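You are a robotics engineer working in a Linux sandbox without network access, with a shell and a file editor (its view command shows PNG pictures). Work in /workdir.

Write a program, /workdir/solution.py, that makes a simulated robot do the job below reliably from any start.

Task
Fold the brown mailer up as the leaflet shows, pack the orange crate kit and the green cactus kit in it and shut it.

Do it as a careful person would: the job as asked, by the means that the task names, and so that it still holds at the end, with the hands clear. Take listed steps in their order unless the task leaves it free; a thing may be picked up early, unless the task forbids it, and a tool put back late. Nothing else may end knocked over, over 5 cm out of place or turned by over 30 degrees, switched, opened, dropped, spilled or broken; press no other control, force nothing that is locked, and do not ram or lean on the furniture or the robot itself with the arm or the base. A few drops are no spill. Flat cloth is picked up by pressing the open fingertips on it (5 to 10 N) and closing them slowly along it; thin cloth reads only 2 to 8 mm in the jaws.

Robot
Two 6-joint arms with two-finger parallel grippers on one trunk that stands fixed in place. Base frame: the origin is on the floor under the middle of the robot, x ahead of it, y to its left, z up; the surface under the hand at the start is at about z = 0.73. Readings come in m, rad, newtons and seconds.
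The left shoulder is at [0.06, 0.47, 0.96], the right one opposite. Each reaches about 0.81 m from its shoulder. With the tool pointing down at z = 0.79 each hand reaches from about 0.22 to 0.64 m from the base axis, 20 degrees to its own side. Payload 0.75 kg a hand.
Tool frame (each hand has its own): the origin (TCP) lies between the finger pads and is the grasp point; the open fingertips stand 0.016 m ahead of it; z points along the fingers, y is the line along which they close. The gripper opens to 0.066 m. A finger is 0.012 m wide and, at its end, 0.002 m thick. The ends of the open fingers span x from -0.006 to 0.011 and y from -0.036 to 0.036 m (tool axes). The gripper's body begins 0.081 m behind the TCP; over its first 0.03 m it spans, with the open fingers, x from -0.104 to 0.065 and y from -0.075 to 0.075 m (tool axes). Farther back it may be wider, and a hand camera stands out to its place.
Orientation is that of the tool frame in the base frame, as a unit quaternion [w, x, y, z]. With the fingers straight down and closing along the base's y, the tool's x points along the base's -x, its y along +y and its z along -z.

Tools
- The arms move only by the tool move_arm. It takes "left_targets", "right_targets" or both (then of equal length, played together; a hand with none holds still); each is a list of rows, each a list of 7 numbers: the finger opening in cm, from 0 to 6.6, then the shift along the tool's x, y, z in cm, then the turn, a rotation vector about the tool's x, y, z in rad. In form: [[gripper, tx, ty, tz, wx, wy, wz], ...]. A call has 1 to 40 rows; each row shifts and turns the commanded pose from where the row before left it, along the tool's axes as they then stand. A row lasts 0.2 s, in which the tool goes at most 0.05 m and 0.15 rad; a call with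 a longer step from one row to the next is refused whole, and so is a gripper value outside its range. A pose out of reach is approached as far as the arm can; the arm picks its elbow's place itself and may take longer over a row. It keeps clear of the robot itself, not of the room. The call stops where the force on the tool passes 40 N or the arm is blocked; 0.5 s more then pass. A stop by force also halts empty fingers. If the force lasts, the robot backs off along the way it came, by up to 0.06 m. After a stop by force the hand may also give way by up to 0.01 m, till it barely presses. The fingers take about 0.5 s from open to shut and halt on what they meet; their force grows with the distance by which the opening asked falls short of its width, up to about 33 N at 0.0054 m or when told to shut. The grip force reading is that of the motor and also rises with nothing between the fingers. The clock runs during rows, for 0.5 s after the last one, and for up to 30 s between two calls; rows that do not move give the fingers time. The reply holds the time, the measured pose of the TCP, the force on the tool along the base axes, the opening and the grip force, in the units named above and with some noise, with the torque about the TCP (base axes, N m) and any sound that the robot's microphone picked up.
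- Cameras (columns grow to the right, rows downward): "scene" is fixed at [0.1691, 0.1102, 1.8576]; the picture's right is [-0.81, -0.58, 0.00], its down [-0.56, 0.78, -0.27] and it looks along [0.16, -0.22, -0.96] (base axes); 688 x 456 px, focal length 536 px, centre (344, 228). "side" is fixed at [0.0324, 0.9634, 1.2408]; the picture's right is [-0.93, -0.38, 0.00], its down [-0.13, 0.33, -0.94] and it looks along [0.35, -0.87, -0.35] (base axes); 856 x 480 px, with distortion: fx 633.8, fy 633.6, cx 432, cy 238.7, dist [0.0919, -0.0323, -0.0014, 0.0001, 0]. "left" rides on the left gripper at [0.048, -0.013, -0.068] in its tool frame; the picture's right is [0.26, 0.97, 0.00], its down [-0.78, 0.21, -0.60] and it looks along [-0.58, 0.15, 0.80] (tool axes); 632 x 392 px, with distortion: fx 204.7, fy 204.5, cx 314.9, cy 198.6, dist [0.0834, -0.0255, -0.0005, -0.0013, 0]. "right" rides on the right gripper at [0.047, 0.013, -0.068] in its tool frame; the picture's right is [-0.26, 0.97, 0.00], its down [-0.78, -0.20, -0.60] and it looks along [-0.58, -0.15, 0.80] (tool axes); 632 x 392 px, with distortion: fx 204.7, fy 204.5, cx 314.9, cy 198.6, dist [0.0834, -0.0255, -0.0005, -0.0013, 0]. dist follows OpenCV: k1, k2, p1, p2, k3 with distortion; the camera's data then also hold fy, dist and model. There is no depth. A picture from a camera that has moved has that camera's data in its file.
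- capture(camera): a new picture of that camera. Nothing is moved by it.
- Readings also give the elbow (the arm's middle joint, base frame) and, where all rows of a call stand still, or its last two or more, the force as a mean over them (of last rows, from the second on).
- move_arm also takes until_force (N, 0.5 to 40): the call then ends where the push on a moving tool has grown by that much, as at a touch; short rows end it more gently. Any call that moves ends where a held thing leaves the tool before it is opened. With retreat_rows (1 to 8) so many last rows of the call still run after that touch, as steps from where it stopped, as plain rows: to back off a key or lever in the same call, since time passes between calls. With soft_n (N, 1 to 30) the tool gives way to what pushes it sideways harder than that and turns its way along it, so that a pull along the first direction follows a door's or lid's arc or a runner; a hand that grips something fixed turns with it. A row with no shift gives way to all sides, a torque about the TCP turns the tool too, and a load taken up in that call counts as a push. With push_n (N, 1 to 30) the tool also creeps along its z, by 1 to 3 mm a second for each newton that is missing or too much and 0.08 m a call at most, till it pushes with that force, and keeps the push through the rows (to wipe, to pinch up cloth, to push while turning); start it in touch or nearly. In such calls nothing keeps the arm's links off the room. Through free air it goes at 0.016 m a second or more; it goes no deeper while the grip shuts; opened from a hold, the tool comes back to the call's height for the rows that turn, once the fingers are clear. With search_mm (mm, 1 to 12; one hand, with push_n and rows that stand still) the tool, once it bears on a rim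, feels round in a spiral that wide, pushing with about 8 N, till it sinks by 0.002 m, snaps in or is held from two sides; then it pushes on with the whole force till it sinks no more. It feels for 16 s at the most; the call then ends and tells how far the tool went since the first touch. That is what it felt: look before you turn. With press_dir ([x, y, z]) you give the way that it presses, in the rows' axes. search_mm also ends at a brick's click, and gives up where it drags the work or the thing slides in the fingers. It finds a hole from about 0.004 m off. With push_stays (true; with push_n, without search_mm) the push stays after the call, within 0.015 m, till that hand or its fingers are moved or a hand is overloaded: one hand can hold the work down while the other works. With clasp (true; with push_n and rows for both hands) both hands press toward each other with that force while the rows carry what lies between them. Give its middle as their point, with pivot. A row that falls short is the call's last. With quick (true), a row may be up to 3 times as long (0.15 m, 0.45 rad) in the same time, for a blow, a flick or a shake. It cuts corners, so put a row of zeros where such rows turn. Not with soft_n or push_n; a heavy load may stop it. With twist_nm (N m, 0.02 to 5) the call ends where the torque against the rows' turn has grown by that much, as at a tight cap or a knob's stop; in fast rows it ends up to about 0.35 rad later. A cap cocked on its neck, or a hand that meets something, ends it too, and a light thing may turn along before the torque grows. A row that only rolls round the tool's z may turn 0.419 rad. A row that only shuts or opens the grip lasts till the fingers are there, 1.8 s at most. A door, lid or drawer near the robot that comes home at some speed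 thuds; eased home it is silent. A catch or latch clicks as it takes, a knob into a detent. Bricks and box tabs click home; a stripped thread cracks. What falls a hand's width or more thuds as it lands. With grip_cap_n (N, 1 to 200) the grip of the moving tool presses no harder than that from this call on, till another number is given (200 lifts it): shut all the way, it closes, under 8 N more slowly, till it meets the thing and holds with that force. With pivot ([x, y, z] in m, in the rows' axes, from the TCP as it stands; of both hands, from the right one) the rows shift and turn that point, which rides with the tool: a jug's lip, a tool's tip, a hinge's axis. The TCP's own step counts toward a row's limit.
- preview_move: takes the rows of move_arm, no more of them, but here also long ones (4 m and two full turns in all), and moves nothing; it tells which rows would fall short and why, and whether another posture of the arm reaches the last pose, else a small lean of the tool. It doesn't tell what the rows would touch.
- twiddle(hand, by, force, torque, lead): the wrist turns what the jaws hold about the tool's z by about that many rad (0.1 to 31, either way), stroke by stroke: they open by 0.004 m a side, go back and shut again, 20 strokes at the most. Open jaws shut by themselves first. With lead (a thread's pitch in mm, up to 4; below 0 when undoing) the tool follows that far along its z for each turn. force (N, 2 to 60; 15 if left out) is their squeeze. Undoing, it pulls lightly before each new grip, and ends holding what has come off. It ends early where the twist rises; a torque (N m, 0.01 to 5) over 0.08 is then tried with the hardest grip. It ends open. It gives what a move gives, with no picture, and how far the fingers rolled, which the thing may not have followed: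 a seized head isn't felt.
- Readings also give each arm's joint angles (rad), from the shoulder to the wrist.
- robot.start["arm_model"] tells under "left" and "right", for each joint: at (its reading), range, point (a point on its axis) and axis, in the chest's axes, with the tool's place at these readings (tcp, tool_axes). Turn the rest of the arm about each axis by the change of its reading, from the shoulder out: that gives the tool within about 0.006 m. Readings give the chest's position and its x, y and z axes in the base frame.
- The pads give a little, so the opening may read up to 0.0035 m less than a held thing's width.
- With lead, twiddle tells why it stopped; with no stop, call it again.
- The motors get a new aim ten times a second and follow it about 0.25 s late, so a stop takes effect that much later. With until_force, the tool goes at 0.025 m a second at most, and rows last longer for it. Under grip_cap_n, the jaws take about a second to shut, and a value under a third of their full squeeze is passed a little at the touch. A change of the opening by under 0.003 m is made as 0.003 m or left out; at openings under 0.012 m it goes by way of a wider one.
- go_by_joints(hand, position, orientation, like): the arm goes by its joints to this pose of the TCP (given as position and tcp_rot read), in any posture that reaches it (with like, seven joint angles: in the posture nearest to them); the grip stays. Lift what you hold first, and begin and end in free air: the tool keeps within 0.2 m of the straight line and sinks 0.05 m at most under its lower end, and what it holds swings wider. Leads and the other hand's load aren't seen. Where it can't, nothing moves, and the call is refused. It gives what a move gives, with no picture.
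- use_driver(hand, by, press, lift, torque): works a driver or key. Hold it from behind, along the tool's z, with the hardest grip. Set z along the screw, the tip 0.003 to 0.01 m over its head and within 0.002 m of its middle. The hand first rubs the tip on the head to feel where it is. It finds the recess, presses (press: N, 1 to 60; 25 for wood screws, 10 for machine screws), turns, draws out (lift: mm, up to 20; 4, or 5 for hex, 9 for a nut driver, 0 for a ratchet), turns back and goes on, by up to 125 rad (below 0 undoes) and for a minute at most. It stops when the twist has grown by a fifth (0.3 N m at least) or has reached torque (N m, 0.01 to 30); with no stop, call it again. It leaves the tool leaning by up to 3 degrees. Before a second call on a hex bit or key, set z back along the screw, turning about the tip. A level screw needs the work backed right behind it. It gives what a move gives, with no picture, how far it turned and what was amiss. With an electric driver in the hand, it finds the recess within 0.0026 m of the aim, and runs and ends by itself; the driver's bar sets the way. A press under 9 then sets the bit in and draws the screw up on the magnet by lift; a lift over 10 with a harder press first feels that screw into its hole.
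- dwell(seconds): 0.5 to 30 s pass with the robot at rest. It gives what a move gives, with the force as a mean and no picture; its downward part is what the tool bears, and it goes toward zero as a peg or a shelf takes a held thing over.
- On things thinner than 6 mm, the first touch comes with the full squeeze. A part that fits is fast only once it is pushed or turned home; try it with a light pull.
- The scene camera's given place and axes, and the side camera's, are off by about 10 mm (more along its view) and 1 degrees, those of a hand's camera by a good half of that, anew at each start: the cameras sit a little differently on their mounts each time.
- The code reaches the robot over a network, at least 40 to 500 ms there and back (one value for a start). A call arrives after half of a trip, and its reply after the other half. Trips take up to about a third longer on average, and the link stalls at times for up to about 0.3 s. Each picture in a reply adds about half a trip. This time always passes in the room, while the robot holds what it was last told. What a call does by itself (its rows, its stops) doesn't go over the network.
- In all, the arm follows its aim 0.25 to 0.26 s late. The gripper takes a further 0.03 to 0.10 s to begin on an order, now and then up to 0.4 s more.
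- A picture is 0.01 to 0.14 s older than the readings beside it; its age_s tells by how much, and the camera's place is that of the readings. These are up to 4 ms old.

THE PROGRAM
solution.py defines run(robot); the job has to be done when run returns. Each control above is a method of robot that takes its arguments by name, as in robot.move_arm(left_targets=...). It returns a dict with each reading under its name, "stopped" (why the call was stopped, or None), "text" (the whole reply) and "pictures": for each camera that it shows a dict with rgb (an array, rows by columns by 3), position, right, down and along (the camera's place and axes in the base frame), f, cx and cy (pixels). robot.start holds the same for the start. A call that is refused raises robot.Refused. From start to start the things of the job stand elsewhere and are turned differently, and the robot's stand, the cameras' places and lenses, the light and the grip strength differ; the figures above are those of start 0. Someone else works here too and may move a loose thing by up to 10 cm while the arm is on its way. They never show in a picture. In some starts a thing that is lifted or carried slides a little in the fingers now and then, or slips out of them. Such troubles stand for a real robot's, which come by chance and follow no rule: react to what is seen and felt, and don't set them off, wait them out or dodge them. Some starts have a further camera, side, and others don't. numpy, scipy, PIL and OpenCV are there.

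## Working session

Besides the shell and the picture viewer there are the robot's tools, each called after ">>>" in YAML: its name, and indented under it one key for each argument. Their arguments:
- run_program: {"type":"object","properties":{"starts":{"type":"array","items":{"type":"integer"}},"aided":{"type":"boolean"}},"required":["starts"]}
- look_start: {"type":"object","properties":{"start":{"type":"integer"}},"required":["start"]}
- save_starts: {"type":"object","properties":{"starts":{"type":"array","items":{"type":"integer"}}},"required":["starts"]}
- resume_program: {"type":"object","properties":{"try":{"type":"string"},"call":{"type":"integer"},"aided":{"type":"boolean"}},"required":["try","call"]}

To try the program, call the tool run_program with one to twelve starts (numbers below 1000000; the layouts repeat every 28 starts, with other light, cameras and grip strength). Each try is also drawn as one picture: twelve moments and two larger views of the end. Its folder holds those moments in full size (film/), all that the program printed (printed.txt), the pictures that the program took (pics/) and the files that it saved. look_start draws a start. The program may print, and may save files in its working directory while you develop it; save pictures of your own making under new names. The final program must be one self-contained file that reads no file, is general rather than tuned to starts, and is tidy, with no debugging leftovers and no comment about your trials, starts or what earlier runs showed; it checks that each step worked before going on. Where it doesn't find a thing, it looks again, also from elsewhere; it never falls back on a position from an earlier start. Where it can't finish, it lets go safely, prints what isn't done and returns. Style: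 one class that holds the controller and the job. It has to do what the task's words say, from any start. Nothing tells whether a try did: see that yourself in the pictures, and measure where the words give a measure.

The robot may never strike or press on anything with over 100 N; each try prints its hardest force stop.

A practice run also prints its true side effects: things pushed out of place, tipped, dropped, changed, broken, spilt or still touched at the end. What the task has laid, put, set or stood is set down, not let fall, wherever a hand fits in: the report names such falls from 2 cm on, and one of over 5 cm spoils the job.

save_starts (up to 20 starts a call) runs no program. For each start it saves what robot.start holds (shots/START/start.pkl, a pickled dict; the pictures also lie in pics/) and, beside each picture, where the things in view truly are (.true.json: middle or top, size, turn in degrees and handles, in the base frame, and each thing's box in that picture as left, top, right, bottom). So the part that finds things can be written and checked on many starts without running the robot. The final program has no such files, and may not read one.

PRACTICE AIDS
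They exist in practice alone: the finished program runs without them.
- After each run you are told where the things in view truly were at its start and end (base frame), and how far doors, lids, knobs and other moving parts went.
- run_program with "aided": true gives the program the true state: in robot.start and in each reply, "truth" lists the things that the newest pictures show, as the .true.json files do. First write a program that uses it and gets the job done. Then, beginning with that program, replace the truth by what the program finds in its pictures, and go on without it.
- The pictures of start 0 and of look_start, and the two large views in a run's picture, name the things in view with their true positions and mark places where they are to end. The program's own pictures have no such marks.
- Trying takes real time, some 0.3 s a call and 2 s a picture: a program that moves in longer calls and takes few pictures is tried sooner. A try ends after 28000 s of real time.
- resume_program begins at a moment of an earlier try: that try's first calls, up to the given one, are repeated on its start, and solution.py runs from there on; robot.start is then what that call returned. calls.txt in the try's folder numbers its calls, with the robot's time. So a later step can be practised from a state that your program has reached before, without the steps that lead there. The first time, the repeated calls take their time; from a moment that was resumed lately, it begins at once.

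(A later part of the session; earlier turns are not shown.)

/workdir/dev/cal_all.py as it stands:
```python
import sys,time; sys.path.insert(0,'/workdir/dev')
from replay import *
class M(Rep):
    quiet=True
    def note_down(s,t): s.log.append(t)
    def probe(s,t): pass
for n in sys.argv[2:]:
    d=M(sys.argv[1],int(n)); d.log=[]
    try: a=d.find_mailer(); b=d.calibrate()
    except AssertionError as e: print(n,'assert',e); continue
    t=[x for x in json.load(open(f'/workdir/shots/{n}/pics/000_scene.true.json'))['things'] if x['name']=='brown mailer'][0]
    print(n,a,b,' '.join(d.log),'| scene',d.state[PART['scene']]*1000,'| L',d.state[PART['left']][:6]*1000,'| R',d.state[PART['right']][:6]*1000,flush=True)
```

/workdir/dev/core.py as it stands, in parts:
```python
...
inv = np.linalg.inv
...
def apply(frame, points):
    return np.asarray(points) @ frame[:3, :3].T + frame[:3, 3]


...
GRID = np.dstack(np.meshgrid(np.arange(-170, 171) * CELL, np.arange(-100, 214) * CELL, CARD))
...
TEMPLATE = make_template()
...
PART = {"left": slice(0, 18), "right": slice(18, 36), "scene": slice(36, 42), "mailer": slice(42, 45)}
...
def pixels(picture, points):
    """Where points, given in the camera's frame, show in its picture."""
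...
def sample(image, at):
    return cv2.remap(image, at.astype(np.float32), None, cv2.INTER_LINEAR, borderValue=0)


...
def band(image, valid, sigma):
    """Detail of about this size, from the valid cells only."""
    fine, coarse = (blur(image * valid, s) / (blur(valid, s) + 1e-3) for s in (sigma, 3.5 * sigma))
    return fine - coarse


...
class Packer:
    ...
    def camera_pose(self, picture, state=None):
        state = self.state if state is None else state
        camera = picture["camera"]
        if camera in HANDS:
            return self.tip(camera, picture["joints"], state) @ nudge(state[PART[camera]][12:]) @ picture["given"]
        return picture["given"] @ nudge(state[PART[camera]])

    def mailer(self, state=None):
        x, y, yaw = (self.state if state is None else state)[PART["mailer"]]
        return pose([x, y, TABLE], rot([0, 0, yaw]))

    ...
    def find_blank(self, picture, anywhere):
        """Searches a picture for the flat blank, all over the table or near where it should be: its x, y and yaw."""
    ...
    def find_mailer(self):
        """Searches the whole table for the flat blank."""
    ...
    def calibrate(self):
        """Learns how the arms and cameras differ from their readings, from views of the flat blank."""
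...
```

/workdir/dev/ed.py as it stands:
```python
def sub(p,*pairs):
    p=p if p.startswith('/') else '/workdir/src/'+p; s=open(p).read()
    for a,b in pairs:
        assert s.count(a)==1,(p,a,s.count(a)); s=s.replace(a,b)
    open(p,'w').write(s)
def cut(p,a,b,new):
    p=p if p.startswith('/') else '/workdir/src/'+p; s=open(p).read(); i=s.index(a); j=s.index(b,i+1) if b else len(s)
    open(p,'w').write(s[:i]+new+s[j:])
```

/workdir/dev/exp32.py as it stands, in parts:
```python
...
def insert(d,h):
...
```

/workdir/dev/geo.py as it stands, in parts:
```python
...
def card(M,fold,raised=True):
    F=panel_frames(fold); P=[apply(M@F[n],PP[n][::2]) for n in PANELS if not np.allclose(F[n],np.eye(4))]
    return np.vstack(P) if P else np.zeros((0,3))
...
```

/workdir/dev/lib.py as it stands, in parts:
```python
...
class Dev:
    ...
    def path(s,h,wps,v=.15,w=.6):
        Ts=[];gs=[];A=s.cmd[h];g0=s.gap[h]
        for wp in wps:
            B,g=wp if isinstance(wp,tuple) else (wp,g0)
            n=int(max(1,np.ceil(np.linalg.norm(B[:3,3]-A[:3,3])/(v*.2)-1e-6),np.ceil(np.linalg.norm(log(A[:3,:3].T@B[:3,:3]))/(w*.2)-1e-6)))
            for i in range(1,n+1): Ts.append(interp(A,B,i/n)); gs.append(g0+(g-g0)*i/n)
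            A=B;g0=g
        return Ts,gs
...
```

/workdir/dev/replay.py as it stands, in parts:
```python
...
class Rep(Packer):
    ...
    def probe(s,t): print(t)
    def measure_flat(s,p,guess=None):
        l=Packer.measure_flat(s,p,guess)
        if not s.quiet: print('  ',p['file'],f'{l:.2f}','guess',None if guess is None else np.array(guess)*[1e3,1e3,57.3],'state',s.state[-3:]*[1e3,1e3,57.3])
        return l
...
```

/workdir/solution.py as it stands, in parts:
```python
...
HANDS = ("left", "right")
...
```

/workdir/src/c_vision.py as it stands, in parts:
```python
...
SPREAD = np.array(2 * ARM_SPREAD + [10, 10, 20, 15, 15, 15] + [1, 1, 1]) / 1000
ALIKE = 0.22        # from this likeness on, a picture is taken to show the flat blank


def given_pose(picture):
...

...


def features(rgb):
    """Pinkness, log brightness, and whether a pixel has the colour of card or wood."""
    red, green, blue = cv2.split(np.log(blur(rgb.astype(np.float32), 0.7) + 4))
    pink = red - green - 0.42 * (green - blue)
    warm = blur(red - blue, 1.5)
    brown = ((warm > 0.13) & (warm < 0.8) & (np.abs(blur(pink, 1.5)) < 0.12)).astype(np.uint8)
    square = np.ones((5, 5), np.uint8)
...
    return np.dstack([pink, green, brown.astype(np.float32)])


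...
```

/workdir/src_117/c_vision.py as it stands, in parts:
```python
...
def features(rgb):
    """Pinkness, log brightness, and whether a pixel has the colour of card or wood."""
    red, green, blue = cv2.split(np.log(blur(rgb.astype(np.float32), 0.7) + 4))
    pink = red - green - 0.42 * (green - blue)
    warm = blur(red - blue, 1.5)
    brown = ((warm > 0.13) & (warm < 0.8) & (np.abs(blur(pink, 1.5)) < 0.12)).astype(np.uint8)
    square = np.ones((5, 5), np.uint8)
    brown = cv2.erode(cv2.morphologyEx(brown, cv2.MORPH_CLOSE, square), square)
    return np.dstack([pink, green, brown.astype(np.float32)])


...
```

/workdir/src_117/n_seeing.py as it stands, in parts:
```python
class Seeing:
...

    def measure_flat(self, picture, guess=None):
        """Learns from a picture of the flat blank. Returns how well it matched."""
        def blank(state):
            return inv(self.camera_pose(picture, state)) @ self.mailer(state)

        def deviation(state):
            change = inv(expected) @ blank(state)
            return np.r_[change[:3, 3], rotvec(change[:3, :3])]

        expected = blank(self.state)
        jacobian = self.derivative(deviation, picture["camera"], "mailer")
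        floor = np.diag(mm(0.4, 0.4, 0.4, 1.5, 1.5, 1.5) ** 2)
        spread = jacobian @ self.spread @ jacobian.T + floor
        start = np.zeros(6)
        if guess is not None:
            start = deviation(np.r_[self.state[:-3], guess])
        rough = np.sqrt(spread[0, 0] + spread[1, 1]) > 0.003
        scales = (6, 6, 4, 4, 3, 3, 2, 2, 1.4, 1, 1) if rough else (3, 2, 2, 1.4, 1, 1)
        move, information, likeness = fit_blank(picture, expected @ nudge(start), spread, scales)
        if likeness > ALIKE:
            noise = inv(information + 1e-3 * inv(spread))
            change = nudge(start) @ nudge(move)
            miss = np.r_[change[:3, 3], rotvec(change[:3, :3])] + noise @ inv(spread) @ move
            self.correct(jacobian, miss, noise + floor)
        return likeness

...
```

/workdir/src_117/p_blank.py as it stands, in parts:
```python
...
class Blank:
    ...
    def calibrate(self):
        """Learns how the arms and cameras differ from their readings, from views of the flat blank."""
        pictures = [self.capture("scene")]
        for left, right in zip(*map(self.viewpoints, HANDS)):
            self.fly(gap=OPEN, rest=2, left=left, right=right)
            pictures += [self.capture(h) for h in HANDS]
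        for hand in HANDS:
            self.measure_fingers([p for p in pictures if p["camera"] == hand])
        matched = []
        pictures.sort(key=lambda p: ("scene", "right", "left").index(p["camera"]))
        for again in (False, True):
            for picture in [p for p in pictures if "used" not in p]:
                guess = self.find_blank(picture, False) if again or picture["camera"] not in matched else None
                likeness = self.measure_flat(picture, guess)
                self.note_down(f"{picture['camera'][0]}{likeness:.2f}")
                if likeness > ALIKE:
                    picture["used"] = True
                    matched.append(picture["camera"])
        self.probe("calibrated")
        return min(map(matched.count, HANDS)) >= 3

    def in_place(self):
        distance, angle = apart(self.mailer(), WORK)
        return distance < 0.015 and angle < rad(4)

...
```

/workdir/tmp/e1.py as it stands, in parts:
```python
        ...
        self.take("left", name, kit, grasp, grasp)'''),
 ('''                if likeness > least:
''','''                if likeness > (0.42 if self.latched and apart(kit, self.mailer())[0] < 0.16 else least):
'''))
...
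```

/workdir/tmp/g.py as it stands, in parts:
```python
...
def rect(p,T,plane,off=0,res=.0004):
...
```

```bash
cd /workdir; python3 - <<'E'
import sys; sys.path.insert(0,'dev')
from ed import *
sub('c_vision.py',
('''def features(rgb):
    """Pinkness, log brightness, and whether a pixel has the colour of card or wood."""
''','''def dark_patches(brightness, reference):
    """Wide patches far darker than a reference: in warm light the fingers have the hue of card."""
    _, labels, sizes, _ = cv2.connectedComponentsWithStats((brightness < reference + np.log(0.58)).astype(np.uint8))
    wide = sizes[:, cv2.CC_STAT_AREA] > 1500
    return cv2.dilate((wide[labels] & (labels > 0)).astype(np.uint8), np.ones((3, 3), np.uint8))


def features(rgb):
    """Pinkness, log brightness, and whether a pixel has the colour of card or wood."""
'''),
('''    brown = cv2.erode(cv2.morphologyEx(brown, cv2.MORPH_CLOSE, square), square)
''','''    brown = cv2.morphologyEx(brown, cv2.MORPH_CLOSE, square)
    if brown.any():
        brown &= 1 - dark_patches(green, np.percentile(green[brown > 0], 60))
    brown = cv2.erode(brown, square)
'''))
E
python3 dev/build.py
(python3 dev/cal_all.py 117 308 310 312 313 314 315 > /tmp/a1.txt 2>&1 & python3 dev/cal_all.py 117 318 320 321 322 324 325 > /tmp/b1.txt 2>&1; wait); cat /tmp/a1.txt /tmp/b1.txt
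```

```text
308 True True s0.29 r0.78 r0.80 r0.80 r0.75 r0.82 r0.78 l0.72 l0.69 l0.62 l0.60 l0.20 l0.41 l0.21 | scene [  8.4   5.8  -6.7  -0.9   7.8 -12. ] | L [-7.7 -1.4  0.5 62.  -5.   7.6] | R [ -3.1  -6.3   5.8  58.9 -59.4  -6.9]
310 True True s0.39 r0.81 r0.78 r0.74 r0.77 r0.74 r0.60 l0.73 l0.77 l0.72 l0.76 l0.78 l0.68 | scene [-10.7  -5.8  -6.9  17.3   6.1   0.5] | L [ -9.9  -0.   -4.7  -1.8 -17.6   0.4] | R [ -3.3  -1.5   1.7  -7.8  31.3 -50.2]
312 True True s0.32 r0.75 r0.81 r0.78 r0.79 r0.79 r0.75 l0.53 l0.61 l0.61 l0.60 l0.29 l0.32 | scene [ 0.8  4.  11.  10.   2.7 -6.8] | L [-12.9  -0.5  -2.9  18.2  32.6   3.3] | R [ 22.2  -1.6  -1.3 -76.5  33.6 -46.1]
313 True True s0.72 r0.69 r0.67 r0.65 r0.71 r0.71 r0.60 l0.76 l0.76 l0.77 l0.73 l0.69 l0.78 | scene [ 7.7  6.6 13.3  6.5 11.2  5.3] | L [ -6.8   2.2  -3.5  23.6 -14.9 -76.3] | R [ -0.5  -0.4   4.5 -29.8   9.3  -8.6]
314 True True s0.17 r0.68 r0.78 r0.75 r0.68 r0.85 r0.75 l0.68 l0.73 l0.72 l0.67 l0.80 l0.73 s0.17 | scene [0. 0. 0. 0. 0. 0.] | L [ -4.1   1.9  -7.4  -7.3 -23.2 -21.2] | R [  0.8  -2.6   1.5 -35.   14.5  58.1]
315 True True s0.51 r0.66 r0.67 r0.66 r0.63 r0.72 r0.69 l0.78 l0.76 l0.76 l0.70 l0.78 l0.51 | scene [  4.8  -1.9  10.8 -11.8  -2.   -1.1] | L [ 2.5 -0.4 -0.9 -1.2 -7.2 12.6] | R [-10.4  -0.9  -1.8  48.1  -3.2  18.7]
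318 True True s0.47 r0.47 r0.58 r0.52 r0.46 r0.67 r0.71 l0.64 l0.69 l0.74 l0.66 l0.77 l0.76 | scene [ 6.5  3.1 -3.7  4.8  6.5  7.3] | L [  32.7   -0.1   -2.  -136.3  -20.8  -16.8] | R [ -6.2   1.    3.2 -13.2 -16.3  44.6]
320 True True s0.55 r0.62 r0.69 r0.69 r0.66 r0.76 r0.68 l0.63 l0.64 l0.65 l0.62 l0.71 l0.57 | scene [-3.4 -1.2  6.9 10.7  4.1 12.1] | L [  2.2  -2.5   0.3 -29.9 -37.   28. ] | R [  2.   -2.9  -1.5 -32.   19.3 -72.8]
321 True True s0.36 r0.59 r0.72 r0.61 r0.58 r0.79 r0.73 l0.67 l0.69 l0.58 l0.60 l0.79 l0.73 | scene [  6.4   0.8  12.6  13.    0.1 -18.8] | L [ 2.1 -0.2  2.1 -9.6 38.3 -4.8] | R [ -2.   -0.3   0.7  11.3  16.4 -15.2]
322 True True s0.57 r0.71 r0.75 r0.78 r0.76 r0.78 r0.73 l0.57 l0.53 l0.64 l0.60 l0.68 l0.39 | scene [ -7.    3.3  -8.2  10.5  11.1 -10.9] | L [  6.6  -1.3  -5.4 -46.6  14.7  15.6] | R [  1.6  -1.   -3.4 -15.3  11.4  -3.1]
324 True True s0.47 r0.62 r0.62 r0.65 r0.66 r0.70 r0.69 l0.71 l0.74 l0.70 l0.67 l0.78 l0.68 | scene [ 2.7  4.6 14.5 10.   2.6  5.6] | L [-0.1  3.  -1.5 27.4 12.1  3.5] | R [  5.8   0.5  -0.5 -21.1 -16.3  18.2]
325 True True s0.57 r0.80 r0.80 r0.77 r0.75 r0.87 r0.84 l0.55 l0.64 l0.59 l0.57 l0.57 l0.75 | scene [ -5.1   4.4  -8.9  -0.3  11.6 -11.9] | L [  5.4  -0.7   0.7 -23.   18.2  68.2] | R [-8.4 -0.  -3.8 47.4 11.1 40.2]
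```

```bash
cd /workdir; cat > dev/rect2.py <<'E'
import sys,time; sys.path.insert(0,'/workdir/dev')
from replay import *
class M(Rep):
    quiet=True
    def capture(s,c):
        p=Rep.capture(s,c)
        if c=='scene': s.sc=p
        return p
d=M(sys.argv[1],int(sys.argv[2])); print(d.find_mailer()); d.calibrate()
p=d.sc; d.quiet=False
rows=[]
def show():
    f=features(p['rgb'])
    pts=apply(inv(d.camera_pose(p))@d.mailer(),GRID)
    at=pixels(p,pts); top=sample(f,at); rgb=sample(p['rgb'],at)
    v=(top[...,2]>0.99).astype(np.float32)
    a=band(top[...,0],v,3)*v; b=band(top[...,1],v,2)*v
    g=lambda x,s: np.dstack(3*[np.clip(128+x*s,0,255).astype(np.uint8)])
    e=cv2.Canny((TEMPLATE[0]>0.5).astype(np.uint8)*255,50,100)>0
    rgb=rgb.copy(); rgb[e&((np.indices(e.shape).sum(0)//3)%3==0)]=(255,0,0)
    rows.append(np.hstack([rgb,g(v,100),g(a,8000),g(b,1500)]))
show()
core.ALIKE=0.1
d.measure_flat(p,d.find_blank(p,False)); print(d.state[PART['scene']]*1000); show()
d.measure_flat(p); print(d.state[PART['scene']]*1000)
im=np.vstack(rows); cv2.imwrite('/workdir/rect.png',im[:,:,::-1])
E
python3 dev/rect2.py 117 314; grep -n "calibrate" src/*.py
```

```text
True
calibrated
   004_scene.png 0.17 guess [303.1  15.4 -82.1] state [303.2   4.  -82. ]
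[  3.6   0.4 -14.3   1.9   6.8   1.8]
   004_scene.png 0.17 guess None state [303.3   4.1 -82. ]
[  3.9   1.2 -14.7   2.8   6.4   1.8]
src/p_blank.py:37:    def calibrate(self):
src/p_blank.py:55:        self.probe("calibrated")
src/x_job.py:5:        yield "calibrate the arms", self.calibrate
src/x_job.py:8:        yield "calibrate the arms", self.calibrate
```

View /workdir/rect.png

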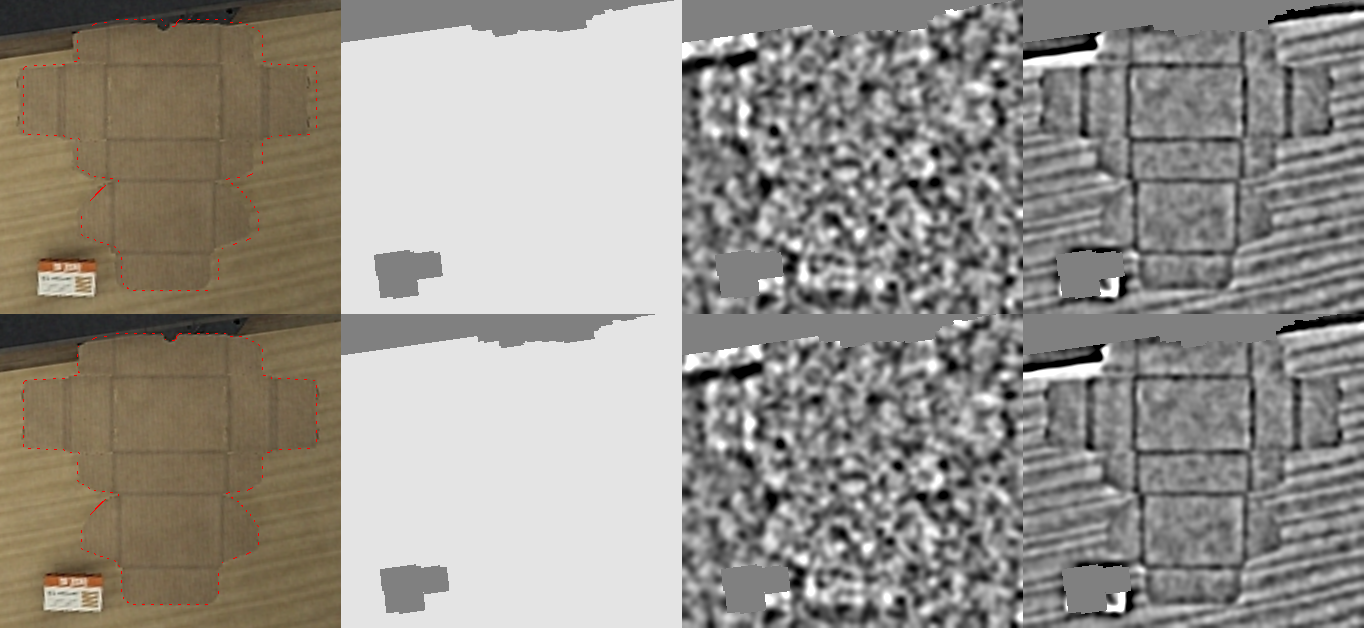

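```bash
cd /workdir; python3 - <<'E'
import sys; sys.path.insert(0,'dev')
from ed import *
sub('c_vision.py',
('''ALIKE = 0.22        # from this likeness on, a picture is taken to show the flat blank
''','''ALIKE = 0.22        # from this likeness on, a picture is taken to show the flat blank
FAINT = 0.11        # enough for the distant scene camera, once the hands' cameras have placed the blank
'''))
sub('n_seeing.py',
('def measure_flat(self, picture, guess=None):','def measure_flat(self, picture, guess=None, least=ALIKE):'),
('        if likeness > ALIKE:\n','        if likeness > least:\n'))
cut('p_blank.py','        matched = []\n','    def in_place','''        matched, before = [], (self.state.copy(), self.spread.copy())
        pictures.sort(key=lambda p: ("scene", "right", "left").index(p["camera"]))
        for again in (False, True):
            for picture in [p for p in pictures if "used" not in p]:
                guess = self.find_blank(picture, False) if again or picture["camera"] not in matched else None
                least = FAINT if again and picture["camera"] == "scene" else ALIKE
                likeness = self.measure_flat(picture, guess, least)
                self.note_down(f"{picture['camera'][0]}{likeness:.2f}")
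                if likeness > least:
                    picture["used"] = True
                    matched.append(picture["camera"])
        self.probe("calibrated")
        if min(map(matched.count, HANDS)) >= 3:
            return True
        self.state, self.spread = before
        return False

''')
sub('/workdir/dev/replay.py',('def measure_flat(s,p,guess=None):','def measure_flat(s,p,guess=None,least=ALIKE):'),('Packer.measure_flat(s,p,guess)','Packer.measure_flat(s,p,guess,least)'))
E
python3 dev/build.py; python3 dev/final.py; python3 dev/cal_all.py 117 314 318 308; diff solution_117.py solution.py; python3 -m pyflakes solution.py 2>&1 | head; grep -n "measure_flat" solution.py
```

```text
314 True True s0.17 r0.68 r0.78 r0.75 r0.68 r0.85 r0.75 l0.68 l0.73 l0.72 l0.67 l0.80 l0.73 s0.17 | scene [  3.6   0.4 -14.3   1.9   6.8   1.8] | L [ -3.4   1.8  -7.4  -7.3 -23.2 -21.3] | R [  1.5  -2.6   1.4 -35.   14.5  58.1]
318 True True s0.47 r0.47 r0.58 r0.52 r0.46 r0.67 r0.71 l0.64 l0.69 l0.74 l0.66 l0.77 l0.76 | scene [ 6.5  3.1 -3.7  4.8  6.5  7.3] | L [  32.7   -0.1   -2.  -136.3  -20.8  -16.8] | R [ -6.2   1.    3.2 -13.2 -16.3  44.6]
308 True True s0.29 r0.78 r0.80 r0.80 r0.75 r0.82 r0.78 l0.72 l0.69 l0.62 l0.60 l0.20 l0.41 l0.21 | scene [  8.4   5.8  -6.7  -0.9   7.8 -12. ] | L [-7.7 -1.4  0.5 62.  -5.   7.6] | R [ -3.1  -6.3   5.8  58.9 -59.4  -6.9]
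285a286
> FAINT = 0.11        # enough for the distant scene camera, once the hands' cameras have placed the blank
309a311,317
> def dark_patches(brightness, reference):
>     """Wide patches far darker than a reference: in warm light the fingers have the hue of card."""
>     _, labels, sizes, _ = cv2.connectedComponentsWithStats((brightness < reference + np.log(0.58)).astype(np.uint8))
>     wide = sizes[:, cv2.CC_STAT_AREA] > 1500
>     return cv2.dilate((wide[labels] & (labels > 0)).astype(np.uint8), np.ones((3, 3), np.uint8))
> 
> 
317c325,328
<     brown = cv2.erode(cv2.morphologyEx(brown, cv2.MORPH_CLOSE, square), square)
---
>     brown = cv2.morphologyEx(brown, cv2.MORPH_CLOSE, square)
>     if brown.any():
>         brown &= 1 - dark_patches(green, np.percentile(green[brown > 0], 60))
>     brown = cv2.erode(brown, square)
972c983
<     def measure_flat(self, picture, guess=None):
---
>     def measure_flat(self, picture, guess=None, least=ALIKE):
991c1002
<         if likeness > ALIKE:
---
>         if likeness > least:
1319c1330
<         matched = []
---
>         matched, before = [], (self.state.copy(), self.spread.copy())
1324,1325c1335,1337
<                 likeness = self.measure_flat(picture, guess)
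<                 if likeness > ALIKE:
---
>                 least = FAINT if again and picture["camera"] == "scene" else ALIKE
>                 likeness = self.measure_flat(picture, guess, least)
>                 if likeness > least:
1328c1340,1343
<         return min(map(matched.count, HANDS)) >= 3
---
>         if min(map(matched.count, HANDS)) >= 3:
>             return True
>         self.state, self.spread = before
>         return False
python3.13: No module named pyflakes
983:    def measure_flat(self, picture, guess=None, least=ALIKE):
1312:                if self.measure_flat(picture) > ALIKE:
1336:                likeness = self.measure_flat(picture, guess, least)
```

```bash
cd /workdir; cp solution.py solution_118.py; rm -rf src_118; cp -r src src_118; python3 -c "import ast;ast.parse(open('solution.py').read())"; ls runs | grep -E "start3(2[6-9]|3[0-9])$"
```

```text
(no output)
```

>>> run_program:
  starts: [314,318,326,327,328,329,330,331,332,333,334,335]

```text
start 314: the program ran to its end; ended at 1120 s after 676 calls; force stops 0; side effects: none; picture: runs/120_start314/film.png
truly, at the start (base frame, m): brown mailer middle [0.299, 0.006, 0.731], turned -82.0 degrees; orange crate kit middle [0.54, 0.188, 0.738], turned 99.0 degrees; brown mailer inside top [0.303, 0.007, 0.733], turned -82.0 degrees; green cactus kit middle [0.645, 0.242, 0.739], turned -36.0 degrees; pink-potted cactus middle [0.48, 0.365, 0.753], turned -81.0 degrees; red-potted cactus middle [0.48, 0.425, 0.745], turned -90.0 degrees; blue-potted cactus middle [0.54, 0.365, 0.745], turned -63.0 degrees; yellow-potted cactus middle [0.54, 0.425, 0.747], turned -72.0 degrees; brown mailer left inner wall middle [0.271, 0.194, 0.731], turned to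 0.0 degrees (shut 90.0, open 0.0); brown mailer back wall middle [0.386, 0.02, 0.731], turned to -0.0 degrees (shut 90.0, open 0.0); brown mailer right back ear middle [0.401, -0.089, 0.731], turned to 0.0 degrees (shut 90.0, open 0.0); brown mailer right outer wall middle [0.317, -0.112, 0.731], turned to -0.0 degrees (shut 90.0, open 0.0); brown mailer left wall top middle [0.276, 0.16, 0.731], turned to 0.0 degrees (shut 90.0, open 0.0); brown mailer left back ear middle [0.369, 0.128, 0.731], turned to 0.0 degrees (shut 90.0, open 0.0); white-potted cactus middle [0.6, 0.365, 0.749], turned -45.0 degrees; brown mailer left lid wing middle [0.457, 0.131, 0.731], turned to 0.0 degrees (shut 90.0, open 0.0)
truly, at the end (base frame, m): brown mailer middle [0.362, -0.017, 0.731], turned -90.0 degrees; orange crate kit middle [0.37, -0.049, 0.741], turned -180.0 degrees; brown mailer inside top [0.366, -0.017, 0.733], turned -90.0 degrees; green cactus kit middle [0.37, 0.011, 0.742], turned -1.0 degrees; brown mailer right wall top middle [0.363, -0.102, 0.795], turned to 81.8 degrees (shut 90.0, open 0.0); brown mailer left wall top middle [0.362, 0.068, 0.795], turned to 81.7 degrees (shut 90.0, open 0.0); brown mailer right outer wall middle [0.363, -0.106, 0.763], turned to 89.6 degrees (shut 90.0, open 0.0); brown mailer right lid wing middle [0.364, -0.094, 0.769], turned to 90.5 degrees (shut 90.0, open 0.0); brown mailer left outer wall middle [0.362, 0.071, 0.763], turned to 89.6 degrees (shut 90.0, open 0.0); brown mailer right inner wall middle [0.363, -0.099, 0.764], turned to 97.5 degrees (shut 90.0, open 0.0); brown mailer right back ear middle [0.394, -0.102, 0.761], turned to 89.5 degrees (shut 90.0, open 0.0); brown mailer left lid wing middle [0.363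, 0.059, 0.769], turned to 92.1 degrees (shut 90.0, open 0.0); brown mailer left inner wall middle [0.362, 0.064, 0.765], turned to 97.6 degrees (shut 90.0, open 0.0); brown mailer right front ear middle [0.331, -0.102, 0.762], turned to 89.5 degrees (shut 90.0, open 0.0); brown mailer left front ear middle [0.33, 0.068, 0.762], turned to 89.5 degrees (shut 90.0, open 0.0); brown mailer left back ear middle [0.393, 0.068, 0.761], turned to 89.5 degrees (shut 90.0, open 0.0)
truly, parts that move: brown mailer left inner wall turns from 90 (shut) to 0 (open) degrees: 0 at the start, -0.4 to 107.3 on the way, 97.6 at the end; brown mailer back wall turns from 90 (shut) to 0 (open) degrees: -0 at the start, -0.1 to 135.9 on the way, 91.2 at the end; brown mailer right back ear turns from 90 (shut) to 0 (open) degrees: 0 at the start, -2.6 to 162.1 on the way, 89.5 at the end; brown mailer right outer wall turns from 90 (shut) to 0 (open) degrees: -0 at the start, -0 to 90.4 on the way, 89.6 at the end; brown mailer left wall top turns from 90 (shut) to 0 (open) degrees: 0 at the start, -0.5 to 98.1 on the way, 81.7 at the end; brown mailer left back ear turns from 90 (shut) to 0 (open) degrees: 0 at the start, -2.6 to 166.6 on the way, 89.5 at the end; brown mailer left lid wing turns from 90 (shut) to 0 (open) degrees: 0 at the start, -0.8 to 171.6 on the way, 92.1 at the end; brown mailer left outer wall turns from 90 (shut) to 0 (open) degrees: -0 at the start, -0.1 to 90.4 on the way, 89.6 at the end
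A try to fold the front wall did not work: its check failed.

start 318: the program ran to its end; ended at 1075 s after 651 calls; force stops 0; side effects: none; picture: runs/120_start318/film.png
truly, at the start (base frame, m): brown mailer middle [0.407, 0.025, 0.731], turned 167.0 degrees; orange crate kit middle [0.638, 0.202, 0.738], turned -45.0 degrees; brown mailer inside top [0.406, 0.022, 0.733], turned 167.0 degrees; green cactus kit middle [0.456, 0.216, 0.739], turned 117.0 degrees; brown mailer lid middle [0.369, -0.145, 0.731], turned to -0.0 degrees (shut 90.0, open 0.0); brown mailer back wall middle [0.388, -0.061, 0.731], turned to -0.0 degrees (shut 90.0, open 0.0); brown mailer right lid wing middle [0.271, -0.123, 0.731], turned to 0.0 degrees (shut 90.0, open 0.0); brown mailer right front ear middle [0.318, 0.134, 0.731], turned to -0.0 degrees (shut 90.0, open 0.0); brown mailer right back ear middle [0.281, -0.035, 0.731], turned to 0.0 degrees (shut 90.0, open 0.0); brown mailer tuck flap middle [0.351, -0.225, 0.731], turned to -0.0 degrees (shut 90.0, open 0.0); pink-potted cactus middle [0.48, 0.315, 0.753], turned -81.0 degrees; brown mailer front wall middle [0.426, 0.111, 0.731], turned to 0.0 degrees (shut 90.0, open 0.0); brown mailer left lid wing middle [0.467, -0.167, 0.731], turned to 0.0 degrees (shut 90.0, open 0.0); brown mailer left back ear middle [0.495, -0.083, 0.731], turned to 0.0 degrees (shut 90.0, open 0.0); brown mailer right outer wall middle [0.29, 0.052, 0.731], turned to -0.0 degrees (shut 90.0, open 0.0); red-potted cactus middle [0.48, 0.375, 0.745], turned -90.0 degrees
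truly, at the end (base frame, m): brown mailer middle [0.36, -0.006, 0.731], turned -92.0 degrees; orange crate kit middle [0.366, -0.039, 0.741], turned -1.0 degrees; brown mailer inside top [0.364, -0.006, 0.733], turned -92.0 degrees; green cactus kit middle [0.37, 0.025, 0.742], turned -2.0 degrees; brown mailer right wall top middle [0.357, -0.091, 0.795], turned to 82.5 degrees (shut 90.0, open 0.0); brown mailer left wall top middle [0.362, 0.079, 0.795], turned to 81.7 degrees (shut 90.0, open 0.0); brown mailer right outer wall middle [0.357, -0.094, 0.763], turned to 89.6 degrees (shut 90.0, open 0.0); brown mailer left outer wall middle [0.362, 0.083, 0.763], turned to 89.6 degrees (shut 90.0, open 0.0); brown mailer right lid wing middle [0.358, -0.082, 0.769], turned to 92.3 degrees (shut 90.0, open 0.0); brown mailer right inner wall middle [0.357, -0.087, 0.764], turned to 96.8 degrees (shut 90.0, open 0.0); brown mailer right back ear middle [0.388, -0.092, 0.761], turned to 89.5 degrees (shut 90.0, open 0.0); brown mailer left lid wing middle [0.363, 0.07, 0.769], turned to 91.8 degrees (shut 90.0, open 0.0); brown mailer left inner wall middle [0.362, 0.076, 0.764], turned to 97.5 degrees (shut 90.0, open 0.0); brown mailer right front ear middle [0.325, -0.09, 0.762], turned to 89.5 degrees (shut 90.0, open 0.0); brown mailer left front ear middle [0.33, 0.08, 0.762], turned to 89.5 degrees (shut 90.0, open 0.0); brown mailer left back ear middle [0.393, 0.078, 0.761], turned to 89.5 degrees (shut 90.0, open 0.0)
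truly, parts that move: brown mailer lid turns from 90 (shut) to 0 (open) degrees: -0 at the start, -20.5 to 91.2 on the way, 91.2 at the end; brown mailer back wall turns from 90 (shut) to 0 (open) degrees: -0 at the start, -0.1 to 135.7 on the way, 91.2 at the end; brown mailer right lid wing turns from 90 (shut) to 0 (open) degrees: 0 at the start, -2.6 to 172 on the way, 92.3 at the end; brown mailer right front ear turns from 90 (shut) to 0 (open) degrees: -0 at the start, -74.5 to 161.2 on the way, 89.5 at the end; brown mailer right back ear turns from 90 (shut) to 0 (open) degrees: 0 at the start, -2.4 to 162.5 on the way, 89.5 at the end; brown mailer tuck flap turns from 90 (shut) to 0 (open) degrees: -0 at the start, -0 to 128 on the way, 88.4 at the end; brown mailer front wall turns from 90 (shut) to 0 (open) degrees: 0 at the start, 0 to 160.1 on the way, 89.2 at the end; brown mailer left lid wing turns from 90 (shut) to 0 (open) degrees: 0 at the start, 0 to 172 on the way, 91.8 at the end

start 326: the program ran to its end; ended at 1178 s after 642 calls; force stops 0; side effects: none; picture: runs/120_start326/film.png
truly, at the start (base frame, m): brown mailer middle [0.334, 0.016, 0.731], turned -131.0 degrees; orange crate kit middle [0.552, 0.212, 0.738], turned 114.0 degrees; brown mailer inside top [0.337, 0.013, 0.733], turned -131.0 degrees; green cactus kit middle [0.381, 0.286, 0.739], turned 56.0 degrees; brown mailer right back ear middle [0.328, -0.124, 0.731], turned to 0.0 degrees (shut 90.0, open 0.0); brown mailer back wall middle [0.401, -0.042, 0.731], turned to -0.0 degrees (shut 90.0, open 0.0); brown mailer right outer wall middle [0.256, -0.075, 0.731], turned to -0.0 degrees (shut 90.0, open 0.0); brown mailer right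 lid wing middle [0.401, -0.174, 0.731], turned to 0.0 degrees (shut 90.0, open 0.0); brown mailer right wall top middle [0.233, -0.102, 0.731], turned to 0.0 degrees (shut 90.0, open 0.0); brown mailer lid middle [0.467, -0.098, 0.731], turned to -0.0 degrees (shut 90.0, open 0.0); brown mailer right inner wall middle [0.211, -0.128, 0.731], turned to 0.0 degrees (shut 90.0, open 0.0); brown mailer right front ear middle [0.197, -0.011, 0.731], turned to -0.0 degrees (shut 90.0, open 0.0); brown mailer front wall middle [0.268, 0.073, 0.731], turned to 0.0 degrees (shut 90.0, open 0.0); brown mailer left back ear middle [0.472, 0.042, 0.731], turned to 0.0 degrees (shut 90.0, open 0.0); brown mailer left lid wing middle [0.532, -0.023, 0.731], turned to 0.0 degrees (shut 90.0, open 0.0); brown mailer tuck flap middle [0.529, -0.152, 0.731], turned to -0.0 degrees (shut 90.0, open 0.0)
truly, at the end (base frame, m): brown mailer middle [0.375, -0.024, 0.731], turned -91.0 degrees; orange crate kit middle [0.384, -0.055, 0.741], turned -179.0 degrees; brown mailer inside top [0.379, -0.024, 0.733], turned -91.0 degrees; green cactus kit middle [0.381, 0.004, 0.742], turned -1.0 degrees; brown mailer right wall top middle [0.374, -0.109, 0.795], turned to 81.9 degrees (shut 90.0, open 0.0); brown mailer left wall top middle [0.377, 0.061, 0.795], turned to 80.8 degrees (shut 90.0, open 0.0); brown mailer right outer wall middle [0.374, -0.112, 0.763], turned to 89.6 degrees (shut 90.0, open 0.0); brown mailer left outer wall middle [0.377, 0.065, 0.763], turned to 89.6 degrees (shut 90.0, open 0.0); brown mailer right lid wing middle [0.375, -0.1, 0.769], turned to 91.8 degrees (shut 90.0, open 0.0); brown mailer right inner wall middle [0.374, -0.105, 0.764], turned to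 97.3 degrees (shut 90.0, open 0.0); brown mailer left lid wing middle [0.378, 0.052, 0.769], turned to 92.2 degrees (shut 90.0, open 0.0); brown mailer left inner wall middle [0.377, 0.058, 0.765], turned to 98.4 degrees (shut 90.0, open 0.0); brown mailer right back ear middle [0.404, -0.11, 0.761], turned to 89.5 degrees (shut 90.0, open 0.0); brown mailer right front ear middle [0.342, -0.108, 0.762], turned to 89.5 degrees (shut 90.0, open 0.0); brown mailer left front ear middle [0.345, 0.062, 0.762], turned to 89.5 degrees (shut 90.0, open 0.0); brown mailer left back ear middle [0.408, 0.061, 0.761], turned to 89.5 degrees (shut 90.0, open 0.0)
truly, parts that move: brown mailer right back ear turns from 90 (shut) to 0 (open) degrees: 0 at the start, -2.8 to 163.4 on the way, 89.5 at the end; brown mailer back wall turns from 90 (shut) to 0 (open) degrees: -0 at the start, -0.1 to 136 on the way, 91.2 at the end; brown mailer right outer wall turns from 90 (shut) to 0 (open) degrees: -0 at the start, -0 to 90.4 on the way, 89.6 at the end; brown mailer right lid wing turns from 90 (shut) to 0 (open) degrees: 0 at the start, -3.2 to 171.9 on the way, 91.8 at the end; brown mailer right wall top turns from 90 (shut) to 0 (open) degrees: 0 at the start, -0.6 to 99.5 on the way, 81.9 at the end; brown mailer lid turns from 90 (shut) to 0 (open) degrees: -0 at the start, -18.2 to 91.2 on the way, 91.2 at the end; brown mailer right inner wall turns from 90 (shut) to 0 (open) degrees: 0 at the start, -0.1 to 106.8 on the way, 97.3 at the end; brown mailer right front ear turns from 90 (shut) to 0 (open) degrees: -0 at the start, -59.7 to 161.8 on the way, 89.5 at the end
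A try to lift the front wall did not work: its check failed.

start 327: the program ran to its end; ended at 1176 s after 627 calls; force stops 0; side effects: none; picture: runs/120_start327/film.png
truly, at the start (base frame, m): brown mailer middle [0.324, -0.125, 0.731], turned -107.0 degrees; orange crate kit middle [0.526, 0.136, 0.738], turned -80.0 degrees; brown mailer inside top [0.327, -0.127, 0.733], turned -107.0 degrees; green cactus kit middle [0.385, 0.241, 0.739], turned 23.0 degrees; brown mailer back wall middle [0.408, -0.151, 0.731], turned to -0.0 degrees (shut 90.0, open 0.0); pink-potted cactus middle [0.43, 0.315, 0.753], turned -81.0 degrees; brown mailer right back ear middle [0.374, -0.256, 0.731], turned to 0.0 degrees (shut 90.0, open 0.0); brown mailer lid middle [0.491, -0.176, 0.731], turned to -0.0 degrees (shut 90.0, open 0.0); brown mailer left back ear middle [0.439, -0.046, 0.731], turned to 0.0 degrees (shut 90.0, open 0.0); brown mailer right outer wall middle [0.289, -0.24, 0.731], turned to -0.0 degrees (shut 90.0, open 0.0); brown mailer left outer wall middle [0.359, -0.011, 0.731], turned to -0.0 degrees (shut 90.0, open 0.0); blue-potted cactus middle [0.49, 0.315, 0.745], turned -63.0 degrees; brown mailer right lid wing middle [0.462, -0.272, 0.731], turned to 0.0 degrees (shut 90.0, open 0.0); brown mailer front wall middle [0.24, -0.1, 0.731], turned to 0.0 degrees (shut 90.0, open 0.0); brown mailer left lid wing middle [0.52, -0.081, 0.731], turned to 0.0 degrees (shut 90.0, open 0.0); brown mailer right wall top middle [0.278, -0.274, 0.731], turned to 0.0 degrees (shut 90.0, open 0.0)
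truly, at the end (base frame, m): brown mailer middle [0.365, -0.014, 0.731], turned -93.0 degrees; orange crate kit middle [0.372, -0.044, 0.741], turned -2.0 degrees; brown mailer inside top [0.369, -0.014, 0.733], turned -93.0 degrees; green cactus kit middle [0.373, 0.015, 0.742], turned -2.0 degrees; brown mailer left wall top middle [0.369, 0.071, 0.795], turned to 81.1 degrees (shut 90.0, open 0.0); brown mailer right wall top middle [0.361, -0.099, 0.795], turned to 81.8 degrees (shut 90.0, open 0.0); brown mailer left outer wall middle [0.369, 0.075, 0.763], turned to 89.6 degrees (shut 90.0, open 0.0); brown mailer right outer wall middle [0.361, -0.102, 0.763], turned to 89.6 degrees (shut 90.0, open 0.0); brown mailer left inner wall middle [0.368, 0.067, 0.765], turned to 98.2 degrees (shut 90.0, open 0.0); brown mailer left lid wing middle [0.369, 0.062, 0.769], turned to 93.2 degrees (shut 90.0, open 0.0); brown mailer right lid wing middle [0.362, -0.09, 0.769], turned to 91.1 degrees (shut 90.0, open 0.0); brown mailer right inner wall middle [0.361, -0.095, 0.764], turned to 97.5 degrees (shut 90.0, open 0.0); brown mailer left front ear middle [0.337, 0.073, 0.762], turned to 89.5 degrees (shut 90.0, open 0.0); brown mailer left back ear middle [0.399, 0.07, 0.761], turned to 89.5 degrees (shut 90.0, open 0.0); brown mailer right front ear middle [0.329, -0.097, 0.762], turned to 89.5 degrees (shut 90.0, open 0.0); brown mailer right back ear middle [0.392, -0.1, 0.761], turned to 89.5 degrees (shut 90.0, open 0.0)
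truly, parts that move: brown mailer back wall turns from 90 (shut) to 0 (open) degrees: -0 at the start, -0.1 to 135 on the way, 91.2 at the end; brown mailer right back ear turns from 90 (shut) to 0 (open) degrees: 0 at the start, -1.4 to 164 on the way, 89.5 at the end; brown mailer lid turns from 90 (shut) to 0 (open) degrees: -0 at the start, -18.8 to 91.2 on the way, 91.2 at the end; brown mailer left back ear turns from 90 (shut) to 0 (open) degrees: 0 at the start, -1.5 to 162.4 on the way, 89.5 at the end; brown mailer right outer wall turns from 90 (shut) to 0 (open) degrees: -0 at the start, -0 to 90.4 on the way, 89.6 at the end; brown mailer left outer wall turns from 90 (shut) to 0 (open) degrees: -0 at the start, -0 to 91.6 on the way, 89.6 at the end; brown mailer right lid wing turns from 90 (shut) to 0 (open) degrees: 0 at the start, -3.5 to 166.2 on the way, 91.1 at the end; brown mailer front wall turns from 90 (shut) to 0 (open) degrees: 0 at the start, 0 to 160.2 on the way, 89.2 at the end

start 328: the program ran to its end; ended at 1020 s after 610 calls; force stops 0; side effects: none; picture: runs/120_start328/film.png
truly, at the start (base frame, m): brown mailer middle [0.323, -0.122, 0.731], turned -87.0 degrees; orange crate kit middle [0.6, 0.092, 0.738], turned -51.0 degrees; brown mailer inside top [0.327, -0.121, 0.733], turned -87.0 degrees; green cactus kit middle [0.432, 0.197, 0.739], turned 3.0 degrees; brown mailer right back ear middle [0.416, -0.226, 0.731], turned to 0.0 degrees (shut 90.0, open 0.0); brown mailer right outer wall middle [0.33, -0.241, 0.731], turned to -0.0 degrees (shut 90.0, open 0.0); brown mailer right wall top middle [0.332, -0.276, 0.731], turned to 0.0 degrees (shut 90.0, open 0.0); brown mailer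 right lid wing middle [0.503, -0.211, 0.731], turned to 0.0 degrees (shut 90.0, open 0.0); brown mailer right inner wall middle [0.334, -0.31, 0.731], turned to 0.0 degrees (shut 90.0, open 0.0); brown mailer back wall middle [0.411, -0.116, 0.731], turned to -0.0 degrees (shut 90.0, open 0.0); brown mailer lid middle [0.497, -0.111, 0.731], turned to -0.0 degrees (shut 90.0, open 0.0); brown mailer right front ear middle [0.243, -0.237, 0.731], turned to -0.0 degrees (shut 90.0, open 0.0); brown mailer tuck flap middle [0.579, -0.106, 0.731], turned to -0.0 degrees (shut 90.0, open 0.0); brown mailer front wall middle [0.235, -0.127, 0.731], turned to 0.0 degrees (shut 90.0, open 0.0); brown mailer left inner wall middle [0.311, 0.067, 0.731], turned to 0.0 degrees (shut 90.0, open 0.0); brown mailer left wall top middle [0.313, 0.033, 0.731], turned to 0.0 degrees (shut 90.0, open 0.0)
truly, at the end (base frame, m): brown mailer middle [0.366, -0.02, 0.731], turned -91.0 degrees; orange crate kit middle [0.374, -0.052, 0.741], turned -2.0 degrees; brown mailer inside top [0.37, -0.02, 0.733], turned -91.0 degrees; green cactus kit middle [0.373, 0.011, 0.742], turned -2.0 degrees; brown mailer right wall top middle [0.365, -0.105, 0.795], turned to 80.8 degrees (shut 90.0, open 0.0); brown mailer left wall top middle [0.368, 0.065, 0.795], turned to 81.4 degrees (shut 90.0, open 0.0); brown mailer right outer wall middle [0.365, -0.108, 0.763], turned to 89.6 degrees (shut 90.0, open 0.0); brown mailer left outer wall middle [0.368, 0.069, 0.763], turned to 89.6 degrees (shut 90.0, open 0.0); brown mailer right lid wing middle [0.366, -0.096, 0.769], turned to 91.4 degrees (shut 90.0, open 0.0); brown mailer right inner wall middle [0.365, -0.101, 0.765], turned to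 98.5 degrees (shut 90.0, open 0.0); brown mailer left lid wing middle [0.368, 0.057, 0.769], turned to 90.3 degrees (shut 90.0, open 0.0); brown mailer left inner wall middle [0.368, 0.062, 0.765], turned to 97.9 degrees (shut 90.0, open 0.0); brown mailer right front ear middle [0.333, -0.104, 0.762], turned to 89.5 degrees (shut 90.0, open 0.0); brown mailer right back ear middle [0.395, -0.105, 0.761], turned to 89.5 degrees (shut 90.0, open 0.0); brown mailer left front ear middle [0.336, 0.066, 0.762], turned to 89.5 degrees (shut 90.0, open 0.0); brown mailer left back ear middle [0.398, 0.065, 0.761], turned to 89.5 degrees (shut 90.0, open 0.0)
truly, parts that move: brown mailer right back ear turns from 90 (shut) to 0 (open) degrees: 0 at the start, -1.4 to 165.5 on the way, 89.5 at the end; brown mailer right outer wall turns from 90 (shut) to 0 (open) degrees: -0 at the start, -0 to 90.4 on the way, 89.6 at the end; brown mailer right wall top turns from 90 (shut) to 0 (open) degrees: 0 at the start, -0.6 to 99 on the way, 80.8 at the end; brown mailer right lid wing turns from 90 (shut) to 0 (open) degrees: 0 at the start, -2.7 to 172 on the way, 91.4 at the end; brown mailer right inner wall turns from 90 (shut) to 0 (open) degrees: 0 at the start, -0.2 to 109.8 on the way, 98.5 at the end; brown mailer back wall turns from 90 (shut) to 0 (open) degrees: -0 at the start, -0.1 to 135 on the way, 91.2 at the end; brown mailer lid turns from 90 (shut) to 0 (open) degrees: -0 at the start, -16.7 to 91.3 on the way, 91.3 at the end; brown mailer right front ear turns from 90 (shut) to 0 (open) degrees: -0 at the start, -75.8 to 169.3 on the way, 89.5 at the end

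start 329: the program ran to its end; ended at 952 s after 606 calls; force stops 0; side effects: none; picture: runs/120_start329/film.png
truly, at the start (base frame, m): brown mailer middle [0.297, -0.045, 0.731], turned -93.0 degrees; orange crate kit middle [0.491, 0.193, 0.738], turned -96.0 degrees; brown mailer inside top [0.301, -0.045, 0.733], turned -93.0 degrees; green cactus kit middle [0.346, 0.296, 0.739], turned -103.0 degrees; pink-potted cactus middle [0.43, 0.365, 0.753], turned -81.0 degrees; blue-potted cactus middle [0.49, 0.365, 0.745], turned -63.0 degrees; red-potted cactus middle [0.43, 0.425, 0.745], turned -90.0 degrees; brown mailer front wall middle [0.209, -0.04, 0.731], turned to 0.0 degrees (shut 90.0, open 0.0); brown mailer back wall middle [0.385, -0.051, 0.731], turned to -0.0 degrees (shut 90.0, open 0.0); white-potted cactus middle [0.55, 0.365, 0.749], turned -45.0 degrees; brown mailer left inner wall middle [0.308, 0.144, 0.731], turned to 0.0 degrees (shut 90.0, open 0.0); brown mailer left outer wall middle [0.304, 0.075, 0.731], turned to -0.0 degrees (shut 90.0, open 0.0); yellow-potted cactus middle [0.49, 0.425, 0.747], turned -72.0 degrees; brown mailer left front ear middle [0.217, 0.07, 0.731], turned to -0.0 degrees (shut 90.0, open 0.0); brown mailer right outer wall middle [0.29, -0.165, 0.731], turned to -0.0 degrees (shut 90.0, open 0.0); brown mailer left back ear middle [0.39, 0.059, 0.731], turned to 0.0 degrees (shut 90.0, open 0.0)
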